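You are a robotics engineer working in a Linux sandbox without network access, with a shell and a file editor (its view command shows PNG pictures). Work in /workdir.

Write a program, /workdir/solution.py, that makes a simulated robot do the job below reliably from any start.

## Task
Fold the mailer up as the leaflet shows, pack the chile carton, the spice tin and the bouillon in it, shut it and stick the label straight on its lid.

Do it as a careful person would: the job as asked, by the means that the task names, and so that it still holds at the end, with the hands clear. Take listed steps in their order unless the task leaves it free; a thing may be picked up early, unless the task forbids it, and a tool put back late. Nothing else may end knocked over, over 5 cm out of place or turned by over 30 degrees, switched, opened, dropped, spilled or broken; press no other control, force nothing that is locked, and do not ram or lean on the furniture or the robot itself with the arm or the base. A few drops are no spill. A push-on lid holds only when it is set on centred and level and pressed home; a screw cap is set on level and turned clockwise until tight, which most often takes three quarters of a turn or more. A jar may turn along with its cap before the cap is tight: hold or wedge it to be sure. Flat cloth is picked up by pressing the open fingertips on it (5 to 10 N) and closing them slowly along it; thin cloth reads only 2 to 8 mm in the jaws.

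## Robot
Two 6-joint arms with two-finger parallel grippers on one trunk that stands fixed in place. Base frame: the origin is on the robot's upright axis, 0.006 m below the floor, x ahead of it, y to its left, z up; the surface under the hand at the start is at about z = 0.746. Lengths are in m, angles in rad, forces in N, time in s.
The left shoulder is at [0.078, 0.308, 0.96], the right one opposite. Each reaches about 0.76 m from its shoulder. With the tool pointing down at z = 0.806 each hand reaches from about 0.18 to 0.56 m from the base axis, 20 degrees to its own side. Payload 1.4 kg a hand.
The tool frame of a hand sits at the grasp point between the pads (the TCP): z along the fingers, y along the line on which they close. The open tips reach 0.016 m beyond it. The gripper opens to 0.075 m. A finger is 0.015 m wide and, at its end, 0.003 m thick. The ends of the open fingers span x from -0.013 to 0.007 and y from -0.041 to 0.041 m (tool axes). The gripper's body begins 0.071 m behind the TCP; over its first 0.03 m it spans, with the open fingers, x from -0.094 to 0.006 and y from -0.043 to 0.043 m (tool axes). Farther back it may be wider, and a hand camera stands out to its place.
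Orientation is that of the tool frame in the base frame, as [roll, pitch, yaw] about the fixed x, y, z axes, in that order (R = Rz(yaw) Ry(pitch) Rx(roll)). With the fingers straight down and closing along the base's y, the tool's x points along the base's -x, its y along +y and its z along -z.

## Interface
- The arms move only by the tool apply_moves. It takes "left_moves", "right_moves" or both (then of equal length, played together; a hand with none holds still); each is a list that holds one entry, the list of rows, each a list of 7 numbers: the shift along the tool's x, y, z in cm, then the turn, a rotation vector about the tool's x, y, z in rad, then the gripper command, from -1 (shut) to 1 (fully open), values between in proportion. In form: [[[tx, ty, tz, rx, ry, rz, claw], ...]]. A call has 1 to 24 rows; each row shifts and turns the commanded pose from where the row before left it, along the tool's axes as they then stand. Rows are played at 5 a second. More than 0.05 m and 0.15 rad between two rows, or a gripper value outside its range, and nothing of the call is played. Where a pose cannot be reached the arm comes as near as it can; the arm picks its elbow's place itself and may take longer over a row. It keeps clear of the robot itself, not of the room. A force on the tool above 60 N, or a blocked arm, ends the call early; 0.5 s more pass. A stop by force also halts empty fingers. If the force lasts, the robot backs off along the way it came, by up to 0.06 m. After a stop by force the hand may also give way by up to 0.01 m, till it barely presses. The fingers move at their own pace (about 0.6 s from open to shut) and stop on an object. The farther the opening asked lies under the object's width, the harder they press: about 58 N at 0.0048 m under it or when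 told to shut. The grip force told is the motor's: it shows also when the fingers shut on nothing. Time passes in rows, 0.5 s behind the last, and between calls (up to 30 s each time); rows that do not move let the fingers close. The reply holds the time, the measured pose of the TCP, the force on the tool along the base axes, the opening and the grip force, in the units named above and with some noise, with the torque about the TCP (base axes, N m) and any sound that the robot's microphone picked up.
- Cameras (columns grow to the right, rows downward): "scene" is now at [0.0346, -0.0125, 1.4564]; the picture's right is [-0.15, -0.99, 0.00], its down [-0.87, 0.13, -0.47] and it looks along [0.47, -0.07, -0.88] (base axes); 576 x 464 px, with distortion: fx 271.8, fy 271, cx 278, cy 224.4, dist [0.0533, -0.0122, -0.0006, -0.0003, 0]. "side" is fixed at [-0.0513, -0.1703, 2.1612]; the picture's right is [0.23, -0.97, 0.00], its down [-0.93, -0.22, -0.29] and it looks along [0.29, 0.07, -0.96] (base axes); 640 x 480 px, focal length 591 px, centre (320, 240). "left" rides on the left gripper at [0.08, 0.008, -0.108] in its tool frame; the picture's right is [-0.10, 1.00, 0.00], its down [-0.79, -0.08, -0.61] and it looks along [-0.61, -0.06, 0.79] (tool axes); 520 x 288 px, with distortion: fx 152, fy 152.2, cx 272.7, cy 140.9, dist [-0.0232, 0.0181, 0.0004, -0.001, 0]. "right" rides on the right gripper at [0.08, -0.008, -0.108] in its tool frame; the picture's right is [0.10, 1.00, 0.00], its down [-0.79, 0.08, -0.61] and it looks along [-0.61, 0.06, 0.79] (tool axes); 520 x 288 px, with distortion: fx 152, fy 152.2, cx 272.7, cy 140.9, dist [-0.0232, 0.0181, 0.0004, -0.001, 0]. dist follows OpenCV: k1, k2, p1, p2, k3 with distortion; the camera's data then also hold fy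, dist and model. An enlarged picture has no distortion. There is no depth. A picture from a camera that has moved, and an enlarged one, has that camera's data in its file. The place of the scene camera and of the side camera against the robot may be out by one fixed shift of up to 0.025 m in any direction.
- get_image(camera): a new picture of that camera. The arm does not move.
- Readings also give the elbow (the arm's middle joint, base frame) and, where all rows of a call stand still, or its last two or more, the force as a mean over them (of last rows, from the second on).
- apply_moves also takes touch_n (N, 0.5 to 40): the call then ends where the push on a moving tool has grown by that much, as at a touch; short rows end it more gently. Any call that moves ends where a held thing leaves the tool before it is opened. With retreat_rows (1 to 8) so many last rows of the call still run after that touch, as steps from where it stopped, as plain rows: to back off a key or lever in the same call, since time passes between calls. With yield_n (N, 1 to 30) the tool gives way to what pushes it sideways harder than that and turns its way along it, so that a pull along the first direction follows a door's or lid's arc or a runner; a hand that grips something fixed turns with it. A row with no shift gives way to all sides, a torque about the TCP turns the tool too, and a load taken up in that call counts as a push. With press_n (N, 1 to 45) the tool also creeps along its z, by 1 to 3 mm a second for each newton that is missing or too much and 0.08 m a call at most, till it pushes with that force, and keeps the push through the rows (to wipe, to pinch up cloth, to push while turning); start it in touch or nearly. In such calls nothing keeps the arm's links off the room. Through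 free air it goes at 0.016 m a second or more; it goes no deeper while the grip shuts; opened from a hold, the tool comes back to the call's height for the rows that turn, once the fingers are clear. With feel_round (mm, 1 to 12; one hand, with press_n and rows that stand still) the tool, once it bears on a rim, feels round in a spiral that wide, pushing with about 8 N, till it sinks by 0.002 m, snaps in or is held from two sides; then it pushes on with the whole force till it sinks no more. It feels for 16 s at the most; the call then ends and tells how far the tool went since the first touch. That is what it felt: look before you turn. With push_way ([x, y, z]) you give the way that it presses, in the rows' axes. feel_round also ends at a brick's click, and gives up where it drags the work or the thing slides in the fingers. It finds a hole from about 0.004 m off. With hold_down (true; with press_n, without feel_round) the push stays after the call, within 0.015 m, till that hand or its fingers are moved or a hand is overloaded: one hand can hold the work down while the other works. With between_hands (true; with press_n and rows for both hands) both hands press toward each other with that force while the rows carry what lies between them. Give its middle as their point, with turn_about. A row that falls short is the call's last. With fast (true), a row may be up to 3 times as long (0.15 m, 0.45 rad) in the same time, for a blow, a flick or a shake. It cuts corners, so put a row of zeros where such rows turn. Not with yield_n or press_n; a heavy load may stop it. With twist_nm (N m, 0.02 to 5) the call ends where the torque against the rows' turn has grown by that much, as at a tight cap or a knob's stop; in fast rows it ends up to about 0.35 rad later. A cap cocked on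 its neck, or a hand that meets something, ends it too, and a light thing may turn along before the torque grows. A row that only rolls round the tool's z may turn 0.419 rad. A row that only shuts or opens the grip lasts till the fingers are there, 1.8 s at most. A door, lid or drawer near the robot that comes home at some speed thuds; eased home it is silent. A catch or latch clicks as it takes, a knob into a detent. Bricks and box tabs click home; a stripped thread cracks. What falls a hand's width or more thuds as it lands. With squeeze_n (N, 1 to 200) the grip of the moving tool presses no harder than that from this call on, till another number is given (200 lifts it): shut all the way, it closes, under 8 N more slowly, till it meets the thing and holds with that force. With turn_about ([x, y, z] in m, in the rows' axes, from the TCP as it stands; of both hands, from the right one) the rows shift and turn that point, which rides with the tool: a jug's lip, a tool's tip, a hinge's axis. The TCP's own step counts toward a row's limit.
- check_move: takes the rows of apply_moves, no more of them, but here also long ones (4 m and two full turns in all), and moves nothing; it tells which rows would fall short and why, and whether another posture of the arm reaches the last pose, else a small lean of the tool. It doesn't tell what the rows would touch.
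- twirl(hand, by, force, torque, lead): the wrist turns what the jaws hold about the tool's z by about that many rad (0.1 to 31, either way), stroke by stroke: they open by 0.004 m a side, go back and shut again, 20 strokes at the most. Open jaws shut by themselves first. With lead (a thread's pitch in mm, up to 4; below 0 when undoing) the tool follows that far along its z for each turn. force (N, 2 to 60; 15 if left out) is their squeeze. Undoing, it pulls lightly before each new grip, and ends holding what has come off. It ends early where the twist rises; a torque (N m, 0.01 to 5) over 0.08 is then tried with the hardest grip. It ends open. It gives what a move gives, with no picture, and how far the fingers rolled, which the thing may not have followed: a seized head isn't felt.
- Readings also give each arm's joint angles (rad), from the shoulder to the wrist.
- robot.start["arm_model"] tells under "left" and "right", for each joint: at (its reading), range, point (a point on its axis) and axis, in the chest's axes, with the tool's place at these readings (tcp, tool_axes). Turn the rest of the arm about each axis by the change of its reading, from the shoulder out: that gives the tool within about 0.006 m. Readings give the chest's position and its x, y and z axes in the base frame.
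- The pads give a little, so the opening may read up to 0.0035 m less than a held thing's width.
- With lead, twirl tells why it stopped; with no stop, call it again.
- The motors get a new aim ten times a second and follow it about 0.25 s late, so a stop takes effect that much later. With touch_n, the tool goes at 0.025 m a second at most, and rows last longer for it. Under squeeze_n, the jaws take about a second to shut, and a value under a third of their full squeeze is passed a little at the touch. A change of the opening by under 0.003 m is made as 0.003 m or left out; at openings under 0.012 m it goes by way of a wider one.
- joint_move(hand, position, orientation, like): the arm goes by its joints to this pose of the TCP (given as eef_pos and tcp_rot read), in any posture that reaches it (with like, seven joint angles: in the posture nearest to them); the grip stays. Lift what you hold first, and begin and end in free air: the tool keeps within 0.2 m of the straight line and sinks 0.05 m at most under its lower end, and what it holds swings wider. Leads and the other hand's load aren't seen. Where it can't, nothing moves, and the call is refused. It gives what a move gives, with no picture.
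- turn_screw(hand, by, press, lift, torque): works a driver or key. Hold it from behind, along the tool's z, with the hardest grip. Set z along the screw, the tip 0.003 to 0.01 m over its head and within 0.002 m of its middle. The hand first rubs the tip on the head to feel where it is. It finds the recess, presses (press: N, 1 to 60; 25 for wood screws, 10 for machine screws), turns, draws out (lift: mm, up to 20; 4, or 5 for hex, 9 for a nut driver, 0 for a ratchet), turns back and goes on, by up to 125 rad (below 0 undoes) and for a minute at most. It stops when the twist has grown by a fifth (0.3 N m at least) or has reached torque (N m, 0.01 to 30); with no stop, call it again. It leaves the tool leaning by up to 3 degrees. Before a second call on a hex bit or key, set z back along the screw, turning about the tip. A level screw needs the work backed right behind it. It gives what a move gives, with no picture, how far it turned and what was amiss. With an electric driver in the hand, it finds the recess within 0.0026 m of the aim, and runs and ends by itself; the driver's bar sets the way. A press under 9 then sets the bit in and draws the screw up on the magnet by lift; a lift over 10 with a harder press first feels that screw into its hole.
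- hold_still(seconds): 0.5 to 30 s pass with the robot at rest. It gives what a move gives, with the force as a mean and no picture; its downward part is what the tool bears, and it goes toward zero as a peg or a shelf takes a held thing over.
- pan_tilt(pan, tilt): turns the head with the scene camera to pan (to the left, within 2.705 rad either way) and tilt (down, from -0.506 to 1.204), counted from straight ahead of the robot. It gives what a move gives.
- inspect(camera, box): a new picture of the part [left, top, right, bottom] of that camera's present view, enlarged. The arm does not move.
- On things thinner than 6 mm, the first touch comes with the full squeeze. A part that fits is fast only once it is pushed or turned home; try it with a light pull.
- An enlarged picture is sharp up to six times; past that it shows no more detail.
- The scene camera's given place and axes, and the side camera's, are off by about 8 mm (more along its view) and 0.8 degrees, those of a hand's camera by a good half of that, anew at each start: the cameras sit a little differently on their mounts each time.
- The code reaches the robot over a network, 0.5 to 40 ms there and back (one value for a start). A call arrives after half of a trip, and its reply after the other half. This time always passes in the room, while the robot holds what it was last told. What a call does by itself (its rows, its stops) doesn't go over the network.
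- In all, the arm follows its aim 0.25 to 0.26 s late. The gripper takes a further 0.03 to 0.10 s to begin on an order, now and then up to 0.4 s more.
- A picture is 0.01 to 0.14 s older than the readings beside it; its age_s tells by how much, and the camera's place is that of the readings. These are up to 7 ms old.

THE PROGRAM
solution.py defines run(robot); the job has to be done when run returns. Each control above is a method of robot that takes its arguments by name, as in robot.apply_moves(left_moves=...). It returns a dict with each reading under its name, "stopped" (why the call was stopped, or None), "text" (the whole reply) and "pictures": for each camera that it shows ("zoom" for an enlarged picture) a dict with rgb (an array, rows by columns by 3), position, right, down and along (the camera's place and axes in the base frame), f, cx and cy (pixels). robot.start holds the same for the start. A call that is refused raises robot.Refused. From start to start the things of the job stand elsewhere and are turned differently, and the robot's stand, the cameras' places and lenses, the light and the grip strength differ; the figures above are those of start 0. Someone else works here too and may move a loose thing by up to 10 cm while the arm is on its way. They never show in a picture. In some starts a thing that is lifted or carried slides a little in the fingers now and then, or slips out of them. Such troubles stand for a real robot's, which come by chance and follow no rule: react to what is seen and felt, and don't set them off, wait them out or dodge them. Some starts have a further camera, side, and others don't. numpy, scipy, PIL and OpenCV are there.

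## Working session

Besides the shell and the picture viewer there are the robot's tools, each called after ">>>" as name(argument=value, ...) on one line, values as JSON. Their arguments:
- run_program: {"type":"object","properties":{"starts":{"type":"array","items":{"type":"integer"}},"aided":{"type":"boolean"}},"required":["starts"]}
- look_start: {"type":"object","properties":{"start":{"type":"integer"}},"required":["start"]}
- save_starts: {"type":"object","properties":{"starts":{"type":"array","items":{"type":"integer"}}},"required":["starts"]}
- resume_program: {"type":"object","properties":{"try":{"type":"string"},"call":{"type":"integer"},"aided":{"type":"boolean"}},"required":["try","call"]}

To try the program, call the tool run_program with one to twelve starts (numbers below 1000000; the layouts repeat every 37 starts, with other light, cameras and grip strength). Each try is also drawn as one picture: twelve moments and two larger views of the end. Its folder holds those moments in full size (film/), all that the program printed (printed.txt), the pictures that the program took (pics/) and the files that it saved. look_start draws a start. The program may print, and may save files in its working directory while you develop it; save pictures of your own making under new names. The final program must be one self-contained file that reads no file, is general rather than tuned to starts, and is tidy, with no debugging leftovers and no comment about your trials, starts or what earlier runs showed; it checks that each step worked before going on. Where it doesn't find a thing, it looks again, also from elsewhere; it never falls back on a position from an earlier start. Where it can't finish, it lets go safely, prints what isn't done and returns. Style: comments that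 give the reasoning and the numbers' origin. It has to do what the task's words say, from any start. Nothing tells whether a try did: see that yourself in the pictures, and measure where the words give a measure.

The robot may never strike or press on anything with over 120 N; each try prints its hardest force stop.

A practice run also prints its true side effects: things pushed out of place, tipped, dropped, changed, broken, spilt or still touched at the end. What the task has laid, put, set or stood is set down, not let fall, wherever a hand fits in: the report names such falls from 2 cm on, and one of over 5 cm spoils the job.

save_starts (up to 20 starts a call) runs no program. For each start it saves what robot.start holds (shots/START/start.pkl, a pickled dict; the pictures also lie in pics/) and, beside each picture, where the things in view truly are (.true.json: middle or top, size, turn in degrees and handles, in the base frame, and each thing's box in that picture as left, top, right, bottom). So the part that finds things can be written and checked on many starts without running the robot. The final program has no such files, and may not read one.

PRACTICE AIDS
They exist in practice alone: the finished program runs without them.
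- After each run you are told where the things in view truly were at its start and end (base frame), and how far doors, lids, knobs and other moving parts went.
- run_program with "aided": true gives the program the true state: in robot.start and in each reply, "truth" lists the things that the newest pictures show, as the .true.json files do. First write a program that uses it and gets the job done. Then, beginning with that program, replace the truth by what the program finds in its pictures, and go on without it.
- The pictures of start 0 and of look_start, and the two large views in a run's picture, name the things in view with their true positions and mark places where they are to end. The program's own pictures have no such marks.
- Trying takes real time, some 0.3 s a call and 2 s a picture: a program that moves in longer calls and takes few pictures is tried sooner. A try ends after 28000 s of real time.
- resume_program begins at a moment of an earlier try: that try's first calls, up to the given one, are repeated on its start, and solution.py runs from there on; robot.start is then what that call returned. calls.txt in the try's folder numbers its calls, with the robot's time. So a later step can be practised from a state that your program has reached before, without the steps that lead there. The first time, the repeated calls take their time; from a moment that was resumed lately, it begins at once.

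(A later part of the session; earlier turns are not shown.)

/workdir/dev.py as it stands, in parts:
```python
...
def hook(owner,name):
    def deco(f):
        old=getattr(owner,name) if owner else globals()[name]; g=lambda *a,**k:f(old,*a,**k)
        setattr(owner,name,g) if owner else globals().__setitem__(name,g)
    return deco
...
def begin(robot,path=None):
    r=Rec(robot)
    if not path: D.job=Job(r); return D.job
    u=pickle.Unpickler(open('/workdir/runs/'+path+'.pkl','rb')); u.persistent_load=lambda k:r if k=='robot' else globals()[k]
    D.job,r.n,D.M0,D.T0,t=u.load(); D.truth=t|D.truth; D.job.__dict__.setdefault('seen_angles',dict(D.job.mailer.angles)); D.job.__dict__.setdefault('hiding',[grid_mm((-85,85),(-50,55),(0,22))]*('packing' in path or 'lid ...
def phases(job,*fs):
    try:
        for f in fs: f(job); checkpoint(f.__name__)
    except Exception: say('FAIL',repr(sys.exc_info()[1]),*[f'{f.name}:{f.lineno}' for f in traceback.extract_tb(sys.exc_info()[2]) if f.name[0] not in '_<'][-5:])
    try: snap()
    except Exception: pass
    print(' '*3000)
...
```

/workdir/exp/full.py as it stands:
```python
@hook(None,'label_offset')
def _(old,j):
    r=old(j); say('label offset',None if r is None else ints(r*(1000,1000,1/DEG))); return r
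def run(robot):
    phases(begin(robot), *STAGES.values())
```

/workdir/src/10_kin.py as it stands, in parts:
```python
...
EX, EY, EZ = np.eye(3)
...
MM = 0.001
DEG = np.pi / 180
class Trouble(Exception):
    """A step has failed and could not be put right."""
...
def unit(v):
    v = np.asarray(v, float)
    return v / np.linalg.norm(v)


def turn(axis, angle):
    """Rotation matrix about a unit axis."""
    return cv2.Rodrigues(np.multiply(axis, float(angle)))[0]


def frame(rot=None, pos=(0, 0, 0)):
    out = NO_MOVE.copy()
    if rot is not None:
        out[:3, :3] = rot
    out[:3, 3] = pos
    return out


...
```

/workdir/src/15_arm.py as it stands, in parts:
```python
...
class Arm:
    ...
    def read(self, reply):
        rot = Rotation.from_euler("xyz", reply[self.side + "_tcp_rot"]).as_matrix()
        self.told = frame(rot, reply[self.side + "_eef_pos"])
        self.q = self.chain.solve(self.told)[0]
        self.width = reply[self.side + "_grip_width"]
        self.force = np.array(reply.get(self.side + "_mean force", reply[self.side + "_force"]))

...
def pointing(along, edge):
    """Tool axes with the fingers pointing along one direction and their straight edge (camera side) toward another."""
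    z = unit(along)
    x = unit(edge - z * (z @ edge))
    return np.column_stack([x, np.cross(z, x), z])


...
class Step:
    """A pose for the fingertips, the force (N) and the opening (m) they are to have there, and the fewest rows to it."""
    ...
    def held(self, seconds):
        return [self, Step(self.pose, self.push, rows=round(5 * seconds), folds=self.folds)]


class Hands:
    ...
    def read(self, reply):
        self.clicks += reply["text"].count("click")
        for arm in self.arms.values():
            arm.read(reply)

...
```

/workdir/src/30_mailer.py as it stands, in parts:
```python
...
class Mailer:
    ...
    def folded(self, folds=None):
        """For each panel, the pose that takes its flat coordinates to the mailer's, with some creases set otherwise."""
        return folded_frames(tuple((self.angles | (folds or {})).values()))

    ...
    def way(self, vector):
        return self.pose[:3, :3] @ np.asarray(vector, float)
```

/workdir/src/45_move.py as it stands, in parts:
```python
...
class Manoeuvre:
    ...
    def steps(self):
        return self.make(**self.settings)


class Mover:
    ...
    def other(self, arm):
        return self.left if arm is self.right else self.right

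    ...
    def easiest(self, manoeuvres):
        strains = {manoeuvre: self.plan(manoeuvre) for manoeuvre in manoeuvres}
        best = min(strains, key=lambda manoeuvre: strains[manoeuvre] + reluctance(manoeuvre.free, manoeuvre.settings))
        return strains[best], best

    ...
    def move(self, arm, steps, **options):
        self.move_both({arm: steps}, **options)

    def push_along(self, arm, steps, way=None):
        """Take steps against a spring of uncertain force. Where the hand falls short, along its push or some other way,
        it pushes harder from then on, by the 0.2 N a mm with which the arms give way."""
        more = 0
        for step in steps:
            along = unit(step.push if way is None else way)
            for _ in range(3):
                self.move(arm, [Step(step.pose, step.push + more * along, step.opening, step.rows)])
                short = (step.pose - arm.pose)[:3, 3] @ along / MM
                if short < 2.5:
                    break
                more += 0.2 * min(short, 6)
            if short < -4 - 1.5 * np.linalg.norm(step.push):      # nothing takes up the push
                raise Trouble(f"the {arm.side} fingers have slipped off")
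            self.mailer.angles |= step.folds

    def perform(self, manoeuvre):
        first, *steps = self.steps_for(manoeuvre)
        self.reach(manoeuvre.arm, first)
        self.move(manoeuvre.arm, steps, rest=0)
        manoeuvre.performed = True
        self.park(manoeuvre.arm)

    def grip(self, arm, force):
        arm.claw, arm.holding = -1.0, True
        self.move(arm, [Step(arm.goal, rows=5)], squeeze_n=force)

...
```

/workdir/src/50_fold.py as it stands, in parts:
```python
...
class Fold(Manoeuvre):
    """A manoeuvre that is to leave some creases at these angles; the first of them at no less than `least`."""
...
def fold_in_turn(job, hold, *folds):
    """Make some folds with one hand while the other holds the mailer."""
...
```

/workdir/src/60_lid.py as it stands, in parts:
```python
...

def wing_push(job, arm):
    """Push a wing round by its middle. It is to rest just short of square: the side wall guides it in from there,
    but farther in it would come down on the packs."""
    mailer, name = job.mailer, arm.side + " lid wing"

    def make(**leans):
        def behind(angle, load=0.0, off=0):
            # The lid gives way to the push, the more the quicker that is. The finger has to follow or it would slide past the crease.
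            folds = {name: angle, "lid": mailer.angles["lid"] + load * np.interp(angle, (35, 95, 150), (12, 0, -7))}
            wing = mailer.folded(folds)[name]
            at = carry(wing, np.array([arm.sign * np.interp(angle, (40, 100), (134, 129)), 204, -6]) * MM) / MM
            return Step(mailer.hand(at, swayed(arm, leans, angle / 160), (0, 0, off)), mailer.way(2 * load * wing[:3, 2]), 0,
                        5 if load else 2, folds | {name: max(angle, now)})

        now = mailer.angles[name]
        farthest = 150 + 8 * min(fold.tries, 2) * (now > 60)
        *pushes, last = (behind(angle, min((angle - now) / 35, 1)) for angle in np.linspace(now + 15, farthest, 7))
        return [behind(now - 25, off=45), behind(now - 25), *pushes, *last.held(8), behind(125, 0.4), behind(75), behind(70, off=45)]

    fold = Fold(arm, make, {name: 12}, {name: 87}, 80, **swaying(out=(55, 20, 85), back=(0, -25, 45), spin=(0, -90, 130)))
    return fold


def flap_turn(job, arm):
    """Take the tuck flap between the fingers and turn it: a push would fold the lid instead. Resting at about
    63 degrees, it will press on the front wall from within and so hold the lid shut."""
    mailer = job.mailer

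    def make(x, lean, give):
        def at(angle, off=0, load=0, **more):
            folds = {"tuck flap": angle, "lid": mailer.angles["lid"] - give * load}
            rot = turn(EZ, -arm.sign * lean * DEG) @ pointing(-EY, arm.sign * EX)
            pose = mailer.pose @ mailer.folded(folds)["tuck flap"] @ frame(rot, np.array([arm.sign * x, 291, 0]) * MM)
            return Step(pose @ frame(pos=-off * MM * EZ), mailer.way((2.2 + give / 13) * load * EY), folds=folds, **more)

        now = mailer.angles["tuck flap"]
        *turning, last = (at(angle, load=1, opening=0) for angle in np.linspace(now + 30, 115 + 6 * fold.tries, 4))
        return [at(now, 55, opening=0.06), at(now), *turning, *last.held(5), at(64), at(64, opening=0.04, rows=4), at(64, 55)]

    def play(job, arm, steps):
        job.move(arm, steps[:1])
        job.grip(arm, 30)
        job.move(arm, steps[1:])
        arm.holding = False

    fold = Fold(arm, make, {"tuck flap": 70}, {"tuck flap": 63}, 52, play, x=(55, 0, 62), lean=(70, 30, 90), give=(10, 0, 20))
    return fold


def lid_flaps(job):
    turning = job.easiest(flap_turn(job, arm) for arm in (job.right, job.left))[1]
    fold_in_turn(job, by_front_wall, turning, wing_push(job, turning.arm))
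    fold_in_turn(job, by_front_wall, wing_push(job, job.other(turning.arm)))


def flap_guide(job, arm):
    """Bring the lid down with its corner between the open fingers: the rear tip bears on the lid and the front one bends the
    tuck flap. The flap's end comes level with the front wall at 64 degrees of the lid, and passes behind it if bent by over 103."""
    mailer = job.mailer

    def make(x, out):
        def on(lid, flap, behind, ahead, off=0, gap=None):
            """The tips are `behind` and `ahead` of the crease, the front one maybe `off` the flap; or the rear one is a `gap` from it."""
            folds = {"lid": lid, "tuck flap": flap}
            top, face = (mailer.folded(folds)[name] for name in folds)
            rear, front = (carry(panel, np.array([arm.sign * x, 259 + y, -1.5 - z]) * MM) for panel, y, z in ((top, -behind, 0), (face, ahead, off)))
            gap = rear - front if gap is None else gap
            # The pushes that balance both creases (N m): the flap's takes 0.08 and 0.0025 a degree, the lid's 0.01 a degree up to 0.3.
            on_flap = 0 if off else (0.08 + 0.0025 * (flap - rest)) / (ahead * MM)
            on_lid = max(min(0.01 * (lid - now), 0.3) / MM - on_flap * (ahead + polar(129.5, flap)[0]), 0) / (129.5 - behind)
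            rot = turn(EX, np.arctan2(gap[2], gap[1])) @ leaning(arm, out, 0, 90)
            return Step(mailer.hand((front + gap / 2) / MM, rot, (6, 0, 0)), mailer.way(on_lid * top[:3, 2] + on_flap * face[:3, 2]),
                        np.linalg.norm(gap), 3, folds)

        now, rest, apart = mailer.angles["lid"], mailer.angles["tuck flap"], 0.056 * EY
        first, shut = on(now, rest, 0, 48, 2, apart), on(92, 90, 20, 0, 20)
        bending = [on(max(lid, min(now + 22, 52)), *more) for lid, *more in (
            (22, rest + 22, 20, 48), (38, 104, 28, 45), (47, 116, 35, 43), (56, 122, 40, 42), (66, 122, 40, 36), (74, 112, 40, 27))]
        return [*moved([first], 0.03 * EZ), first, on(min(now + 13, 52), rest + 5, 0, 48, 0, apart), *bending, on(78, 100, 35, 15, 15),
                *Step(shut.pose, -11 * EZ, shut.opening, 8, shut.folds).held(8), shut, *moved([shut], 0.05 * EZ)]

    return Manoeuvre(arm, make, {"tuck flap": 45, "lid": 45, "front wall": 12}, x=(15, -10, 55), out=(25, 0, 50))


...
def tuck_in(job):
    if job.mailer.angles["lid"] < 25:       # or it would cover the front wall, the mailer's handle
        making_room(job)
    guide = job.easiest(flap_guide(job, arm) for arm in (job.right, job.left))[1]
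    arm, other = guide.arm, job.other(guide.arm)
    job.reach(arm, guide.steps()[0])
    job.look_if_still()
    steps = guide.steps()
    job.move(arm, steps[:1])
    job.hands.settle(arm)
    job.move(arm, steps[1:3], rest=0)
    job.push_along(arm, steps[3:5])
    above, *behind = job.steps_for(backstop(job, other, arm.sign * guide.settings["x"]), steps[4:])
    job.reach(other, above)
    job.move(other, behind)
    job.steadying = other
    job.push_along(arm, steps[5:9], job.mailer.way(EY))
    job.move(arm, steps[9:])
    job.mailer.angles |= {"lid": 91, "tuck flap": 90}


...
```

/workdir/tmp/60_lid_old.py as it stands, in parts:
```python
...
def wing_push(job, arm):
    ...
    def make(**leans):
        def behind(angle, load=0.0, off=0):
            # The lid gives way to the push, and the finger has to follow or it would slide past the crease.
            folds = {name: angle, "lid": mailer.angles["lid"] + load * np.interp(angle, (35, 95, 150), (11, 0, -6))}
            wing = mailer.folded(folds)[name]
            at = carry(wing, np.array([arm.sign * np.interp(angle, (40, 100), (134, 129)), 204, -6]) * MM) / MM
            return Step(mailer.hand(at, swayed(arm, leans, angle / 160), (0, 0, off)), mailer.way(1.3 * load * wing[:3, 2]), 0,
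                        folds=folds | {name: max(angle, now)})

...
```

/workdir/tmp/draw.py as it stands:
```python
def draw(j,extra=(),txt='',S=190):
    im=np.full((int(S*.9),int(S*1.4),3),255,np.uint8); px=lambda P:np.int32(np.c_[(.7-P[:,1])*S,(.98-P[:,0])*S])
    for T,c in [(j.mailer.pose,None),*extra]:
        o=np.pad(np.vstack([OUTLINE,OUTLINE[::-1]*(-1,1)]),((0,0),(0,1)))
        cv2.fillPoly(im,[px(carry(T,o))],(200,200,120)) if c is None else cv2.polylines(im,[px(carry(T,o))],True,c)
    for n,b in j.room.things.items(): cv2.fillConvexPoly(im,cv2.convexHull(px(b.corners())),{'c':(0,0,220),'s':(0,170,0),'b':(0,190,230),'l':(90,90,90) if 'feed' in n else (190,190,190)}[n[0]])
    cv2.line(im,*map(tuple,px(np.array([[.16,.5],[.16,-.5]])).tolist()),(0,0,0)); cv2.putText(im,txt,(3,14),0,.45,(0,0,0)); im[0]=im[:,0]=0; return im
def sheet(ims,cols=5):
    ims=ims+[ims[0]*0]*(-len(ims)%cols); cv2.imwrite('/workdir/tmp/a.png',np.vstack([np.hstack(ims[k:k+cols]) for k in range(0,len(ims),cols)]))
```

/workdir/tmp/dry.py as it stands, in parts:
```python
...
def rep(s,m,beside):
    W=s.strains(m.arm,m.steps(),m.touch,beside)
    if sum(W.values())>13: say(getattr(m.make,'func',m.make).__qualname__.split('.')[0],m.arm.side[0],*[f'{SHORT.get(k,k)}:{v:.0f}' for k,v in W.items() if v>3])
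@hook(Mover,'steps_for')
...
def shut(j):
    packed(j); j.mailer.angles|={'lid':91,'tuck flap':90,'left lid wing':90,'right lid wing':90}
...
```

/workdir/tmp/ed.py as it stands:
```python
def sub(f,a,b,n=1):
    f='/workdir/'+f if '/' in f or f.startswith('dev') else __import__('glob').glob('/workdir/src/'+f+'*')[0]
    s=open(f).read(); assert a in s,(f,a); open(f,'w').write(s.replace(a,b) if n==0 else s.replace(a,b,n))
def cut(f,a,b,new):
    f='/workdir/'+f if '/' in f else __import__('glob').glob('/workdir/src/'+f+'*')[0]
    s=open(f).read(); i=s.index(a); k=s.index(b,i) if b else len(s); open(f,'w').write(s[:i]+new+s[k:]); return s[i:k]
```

View /workdir/tmp/a.png

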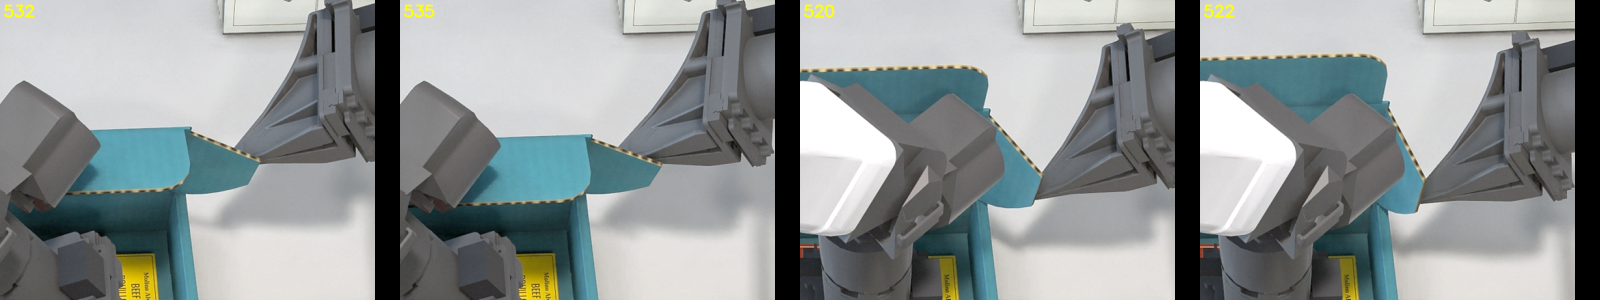

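```bash
cd /workdir; cat > tmp/e1.py <<'EOF'
exec(open('tmp/ed.py').read())
cut('60','def flap_turn(job, arm):','def flap_guide(job, arm):','''def lid_flaps(job):
    # Resting at about 64 degrees, the tuck flap will press on the front wall from within and so hold the lid shut.
    flap = job.easiest(flap_turn(job, arm, "tuck flap", 115, 64, x=(55, 0, 62), give=(10, 1, 20)) for arm in (job.right, job.left))[1]
    for arm, first in ((flap.arm, [flap]), (job.other(flap.arm), [])):
        wing = flap_turn(job, arm, arm.side + " lid wing", 68, 36, x=(126, 122, 130), y=(212, 200, 222))
        fold_in_turn(job, by_front_wall, *first, wing, wing_push(job, arm))


''')
sub('60','''def wing_push(job, arm):
    """Push a wing round by its middle.''','''def flap_turn(job, arm, name, farthest, rest, **free):
    """Take a flap of the lid between the fingers and turn it: a push against its unbroken crease would fold the lid instead."""
    mailer = job.mailer

    def make(x, lean, y=291, give=0):
        def at(angle, off=0, load=0, **more):
            folds = {name: angle, "lid": mailer.angles["lid"] - give * load}
            rot = turn(EZ, -arm.sign * lean * DEG) @ pointing(-EY, arm.sign * EX)
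            pose = mailer.pose @ mailer.folded(folds)[name] @ frame(rot, np.array([arm.sign * x, y, 0]) * MM)
            # The tuck flap would take the lid along, so that is pushed back meanwhile, by `give` degrees.
            return Step(pose @ frame(pos=-off * MM * EZ), mailer.way((give and 2.2 + give / 13) * load * EY), folds=folds, **more)

        now = mailer.angles[name]
        *turning, last = (at(angle, load=1, opening=0) for angle in np.linspace(now + 30, farthest + 6 * fold.tries, 4))
        return [at(now, 55, opening=0.06), at(now), *turning, *last.held(5), at(rest), at(rest, opening=0.04, rows=4), at(rest, 55)]

    def play(job, arm, steps):
        job.move(arm, steps[:1])
        job.grip(arm, 30)
        job.move(arm, steps[1:])
        arm.holding = False

    fold = Fold(arm, make, {name: 70}, {name: rest}, rest - 12, play, lean=(70, 30, 90), **free)
    return fold


def wing_push(job, arm):
    """Push a wing farther round by its middle.''')
sub('60','''            # The lid gives way to the push, the more the quicker that is. The finger has to follow or it would slide past the crease.
''','''            # The lid gives way to the push, and the finger has to follow or it would slide past the crease.
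''')
sub('60','(35, 95, 150), (12, 0, -7))','(60, 95, 150), (9, 0, -7))')
sub('60','(134, 129)), 204, -6','(134, 129)), 200, -6')
sub('60','mailer.way(2 * load * wing[:3, 2]), 0,\n                        5 if load else 2,','mailer.way(2.2 * load * wing[:3, 2]), 0,\n                        3,')
EOF
python3 tmp/e1.py; sed -i "s/if sum(W.values())>13:/if sum(W.values())>int(os.environ.get('S',13)):/" tmp/dry.py; S=3 ./dry "[0,1,2,4,8,9,33,31]" "[packed,lid_flaps]"
```

```text
0 place 41,0,-88; at 41,0,-88 10s
1 place 41,0,-88; at 41,0,-88 12s
2 place 41,7,-88; at 41,7,-88; place 41,3,-88 14s
4 place 41,-2,-88; at 41,-2,-88; place 41,0,-88; by_front_wall r tuck:7 15s
8 place 41,6,-88; at 41,6,-88; place 41,1,-88 12s
9 place 41,0,-88; at 41,0,-88 11s
31 place 41,0,-88; at 41,0,-88; by_front_wall r tuck:6 12s
33 place 41,13,-88; at 41,13,-88; place 41,10,-88; flap_turn l reach:20 tuck:7 18s
```

```bash
cd /workdir && sed -i 's/" lid wing", 68, 36,/" lid wing", 68, 40,/' src/60_lid.py && cat > exp/h1.py <<'EOF'
@hook(None,'insist')
def _(old,job,what,done,act,creases=(),tries=3): old(job,what,done,act,creases,min(tries,2))
def run(robot):
    j=begin(robot,'072_start1/packing'); phases(j, lid_flaps, shutting)
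EOF
./mk exp/h1.py
```

```text
(no output)
```

>>> resume_program(try="072_start1", call=507, aided=true)

```text
start 1: the program ran to its end; ended at 1229 s after 123 calls; force stops 0; side effects: none; picture: runs/078_start1/film.png
truly, at the start (base frame, m): mailer middle [0.351, 0.022, 0.744], turned -116.0 degrees; chile carton middle [0.589, 0.367, 0.752], turned -75.0 degrees; mailer inside top [0.355, 0.021, 0.746], turned -116.0 degrees; spice tin middle [0.375, 0.31, 0.751], turned 1.0 degrees; bouillon middle [0.383, -0.323, 0.751], turned -140.0 degrees; label middle [0.541, -0.413, 0.818], turned -105.0 degrees; mailer front wall middle [0.263, 0.066, 0.744], turned to 0.0 degrees (shut 90.0, open 0.0); mailer left front ear middle [0.321, 0.182, 0.744], turned to -0.0 degrees (shut 90.0, open 0.0); mailer right wall top middle [0.276, -0.13, 0.744], turned to 0.0 degrees (shut 90.0, open 0.0); mailer right outer wall middle [0.291, -0.099, 0.744], turned to 0.0 degrees (shut 90.0, open 0.0); mailer right inner wall middle [0.261, -0.161, 0.744], turned to 0.0 degrees (shut 90.0, open 0.0); mailer left outer wall middle [0.411, 0.144, 0.744], turned to 0.0 degrees (shut 90.0, open 0.0); mailer right back ear middle [0.38, -0.137, 0.744], turned to 0.0 degrees (shut 90.0, open 0.0); mailer left wall top middle [0.426, 0.175, 0.744], turned to 0.0 degrees (shut 90.0, open 0.0); mailer right front ear middle [0.207, -0.051, 0.744], turned to -0.0 degrees (shut 90.0, open 0.0); mailer left inner wall middle [0.441, 0.206, 0.744], turned to 0.0 degrees (shut 90.0, open 0.0)
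truly, at the end (base frame, m): mailer middle [0.389, 0.014, 0.744], turned -89.0 degrees; chile carton middle [0.386, 0.071, 0.755], turned 177.0 degrees; mailer inside top [0.393, 0.014, 0.746], turned -89.0 degrees; spice tin middle [0.387, 0.015, 0.754], turned -2.0 degrees; bouillon middle [0.386, -0.045, 0.754], turned -179.0 degrees; label middle [0.541, -0.413, 0.818], turned -105.0 degrees; mailer left lid wing middle [0.394, 0.108, 0.845], turned to 86.7 degrees (shut 90.0, open 0.0); mailer left wall top middle [0.388, 0.115, 0.808], turned to 80.0 degrees (shut 90.0, open 0.0); mailer right lid wing middle [0.396, -0.079, 0.845], turned to 87.4 degrees (shut 90.0, open 0.0); mailer left outer wall middle [0.388, 0.118, 0.776], turned to 89.6 degrees (shut 90.0, open 0.0); mailer right wall top middle [0.39, -0.086, 0.808], turned to 80.0 degrees (shut 90.0, open 0.0); mailer left inner wall middle [0.388, 0.111, 0.778], turned to 99.2 degrees (shut 90.0, open 0.0); label feeder middle [0.573, -0.422, 0.78], turned -105.0 degrees; mailer right outer wall middle [0.39, -0.089, 0.776], turned to 89.7 degrees (shut 90.0, open 0.0); mailer right inner wall middle [0.39, -0.082, 0.778], turned to 99.3 degrees (shut 90.0, open 0.0); mailer tuck flap middle [0.348, 0.014, 0.898], turned to 76.1 degrees (shut 90.0, open 0.0)
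truly, parts that move: mailer front wall turns from 90 (shut) to 0 (open) degrees: 0 at the start, 0 to 90.7 on the way, 90.2 at the end; mailer left front ear turns from 90 (shut) to 0 (open) degrees: -0 at the start, -0 to 89.6 on the way, 89.6 at the end; mailer right wall top turns from 90 (shut) to 0 (open) degrees: 0 at the start, 0 to 80 on the way, 80 at the end; mailer right outer wall turns from 90 (shut) to 0 (open) degrees: 0 at the start, 0 to 89.7 on the way, 89.7 at the end; mailer right inner wall turns from 90 (shut) to 0 (open) degrees: 0 at the start, 0 to 99.3 on the way, 99.3 at the end; mailer left outer wall turns from 90 (shut) to 0 (open) degrees: 0 at the start, 0 to 89.7 on the way, 89.6 at the end; mailer right back ear turns from 90 (shut) to 0 (open) degrees: 0 at the start, 0 to 89.6 on the way, 89.6 at the end; mailer left wall top turns from 90 (shut) to 0 (open) degrees: 0 at the start, 0 to 80 on the way, 80 at the end
```

```bash
cd /workdir; W=140 ./lq 1 507 700 | grep -v "recheck\|let_go\|withdraw\|by_front_wall\|insist\|look 0.9" | head -70
```

```text
place 41,0,-88
517 play r32,66,224 e1,1,4 f0,0,1 |
518 play r32,66,224 e1,2,1 f1,-1,1 w2.2/33 | MAI408,13,744/-88/0
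521 play r86,31,210 e1,3,2 f0,2,-2 | MAI408,13,745/-88/0 lid-2.7 tuck65
524 attempt travel | lid-1.4
528 play r126,69,145 e2,1,0 f1,3,-1 |
529 play r126,69,145 e2,1,-1 f1,3,0 w2.2/33 | MAI408,13,744/-88/0
532 play r158,15,166 e-1,3,7 f-1,2,0 | MAI408,13,745/-88/0 Rw37
533 attempt travel | lid-0.1
536 attempt travel | MAI408,13,744/-88/0
540 attempt r148,23,159 e1,1,1 f0,0,-1 | MAI408,13,745/-88/0 Rw87
557 play l-126,68,145 e-2,1,1 f-1,3,0 |
558 play l-126,68,145 e-2,0,1 f-1,2,0 w2.2/34 |
561 play l-158,14,166 e5,2,7 f1,2,0 | MAI409,14,744/-88/0 lid-1.5 Lw37
562 attempt travel | lid0.4
565 attempt travel | MAI409,14,745/-88/0
569 attempt l-147,23,159 e3,-1,2 f0,0,-2 | MAI409,13,744/-88/0 lid-1.0 Lw86
== lid_flaps call 576 t1137 cpu15
581 tuck_in l-10,58,251 e1,-2,4 f-2,-4,-2 |
585 tuck_in l-10,22,203 e-3,-3,-5 f0,3,1 | lid9 tuck78
586 tuck_in l-10,0,171 e-3,5,1 f1,4,4 | lid16 tuck93
587 tuck_in l-10,-19,141 e-4,-1,4 f0,0,4 | MAI409,14,744/-88/0 lid35 tuck102
588 tuck_in l-10,-19,141 e-3,-1,3 f0,0,3 |
589 tuck_in l-10,-19,141 e-4,-1,2 f0,0,3 |
591 tuck_in r-5,71,48 e0,1,-1 f-2,5,0 |
592 tuck_in l-10,-23,123 e-5,-7,-1 f0,-2,5 | lid49 tuck109
593 tuck_in l-10,-23,123 e-6,-4,0 f0,-1,3 | MAI411,14,744/-88/0
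594 tuck_in l-10,-23,123 e-6,-3,0 f1,-2,3 | tuck112
595 tuck_in l-10,-27,107 e-6,2,-3 f0,-2,5 | MAI415,14,744/-89/0 lid58 tuck120
596 tuck_in l-10,-33,93 e-6,9,3 f-1,-4,5 w38.9/2 | MAI416,14,744/-88/0 lid62 tuck125
597 tuck_in l-10,-39,84 e-4,26,12 f-2,-5,3 | MAI418,13,744/-88/0 tuck134
>> While trying to tuck in the flap: the left fingers have slipped off.
609 tuck_in r10,-31,186 e1,1,3 f2,-3,-1 |
613 tuck_in r10,-45,120 e2,6,2 f0,2,3 | lid53
614 tuck_in r10,-43,120 e4,1,-2 f-1,1,1 | tuck94
615 tuck_in r10,-35,117 e4,0,-5 f2,-4,2 | lid56 tuck106
617 tuck_in l15,71,48 e-2,2,-5 f2,5,-1 |
618 tuck_in r10,-28,114 e4,-3,-7 f2,-4,2 | MAI396,16,744/-87/0 tuck117
619 tuck_in r10,-28,114 e4,-2,-7 f2,-5,2 |
620 tuck_in r10,-27,106 e5,0,-4 f0,-3,4 | MAI398,17,744/-87/0 lid59 tuck121
621 tuck_in r10,-33,92 e5,5,1 f1,-3,5 w38.2/2 | MAI399,17,744/-87/0 lid64 tuck126
622 tuck_in r10,-39,83 e2,17,11 f3,-6,6 w41.0/2 | MAI402,17,744/-87/0
>> While trying to tuck in the flap: the right fingers have slipped off.
```

```bash
cd /workdir; cat > tmp/e1.py <<'EOF'
exec(open('tmp/ed.py').read())
cut('45','    def push_along(self, arm, steps, way=None):','    def perform(self, manoeuvre):','''    def push_along(self, arm, steps, axes=None):
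        """Take steps against a spring of uncertain force. Where the hand is off, along its push or along some other axes,
        its push is changed from then on, by the 0.2 N a mm with which the arms give way."""
        more = np.zeros(1 if axes is None else len(axes))
        for step in steps:
            ways = np.array([unit(step.push)] if axes is None else axes)
            for _ in range(3):
                self.move(arm, [Step(step.pose, step.push + more @ ways, step.opening, step.rows)])
                short = ways @ (step.pose - arm.pose)[:3, 3] / MM
                if short.min() < -5 - 1.5 * np.linalg.norm(step.push):      # nothing takes up the push
                    raise Trouble(f"the {arm.side} fingers have slipped off")
                if np.abs(short).max() < 2.5:
                    break
                more += 0.2 * np.clip(short, -6, 6)
            self.mailer.angles |= step.folds

''')
sub('60','job.push_along(arm, steps[5:9], job.mailer.way(EY))','job.push_along(arm, steps[5:9], [job.mailer.way(EY), -EZ])')
sub('60','(47, 116, 35, 43), (56, 122, 40, 42), (66, 122, 40, 36), (74, 112, 40, 27)','(47, 115, 35, 43), (56, 119, 40, 41), (66, 119, 40, 38), (74, 111, 40, 34)')
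sub('60','''the lid's 0.01 a degree up to 0.3.''','''the lid's 0.01 a degree up to 0.3,
            # and more as the wings begin to rub.''')
sub('60','''            on_lid = max(min(0.01 * (lid - now), 0.3) / MM - on_flap''','''            moment = min(0.01 * (lid - now), 0.3) + np.interp(lid, (45, 70), (0, 0.15))
            on_lid = max(moment / MM - on_flap''')
EOF
python3 tmp/e1.py; ./mk exp/h1.py
```

```text
(no output)
```

```bash
cd /workdir && ./mk exp/full.py; (S=13 ./dry "range(37)" "[making_room]" > tmp/dry_all.txt 2>&1 &)
```

```text
(no output)
```

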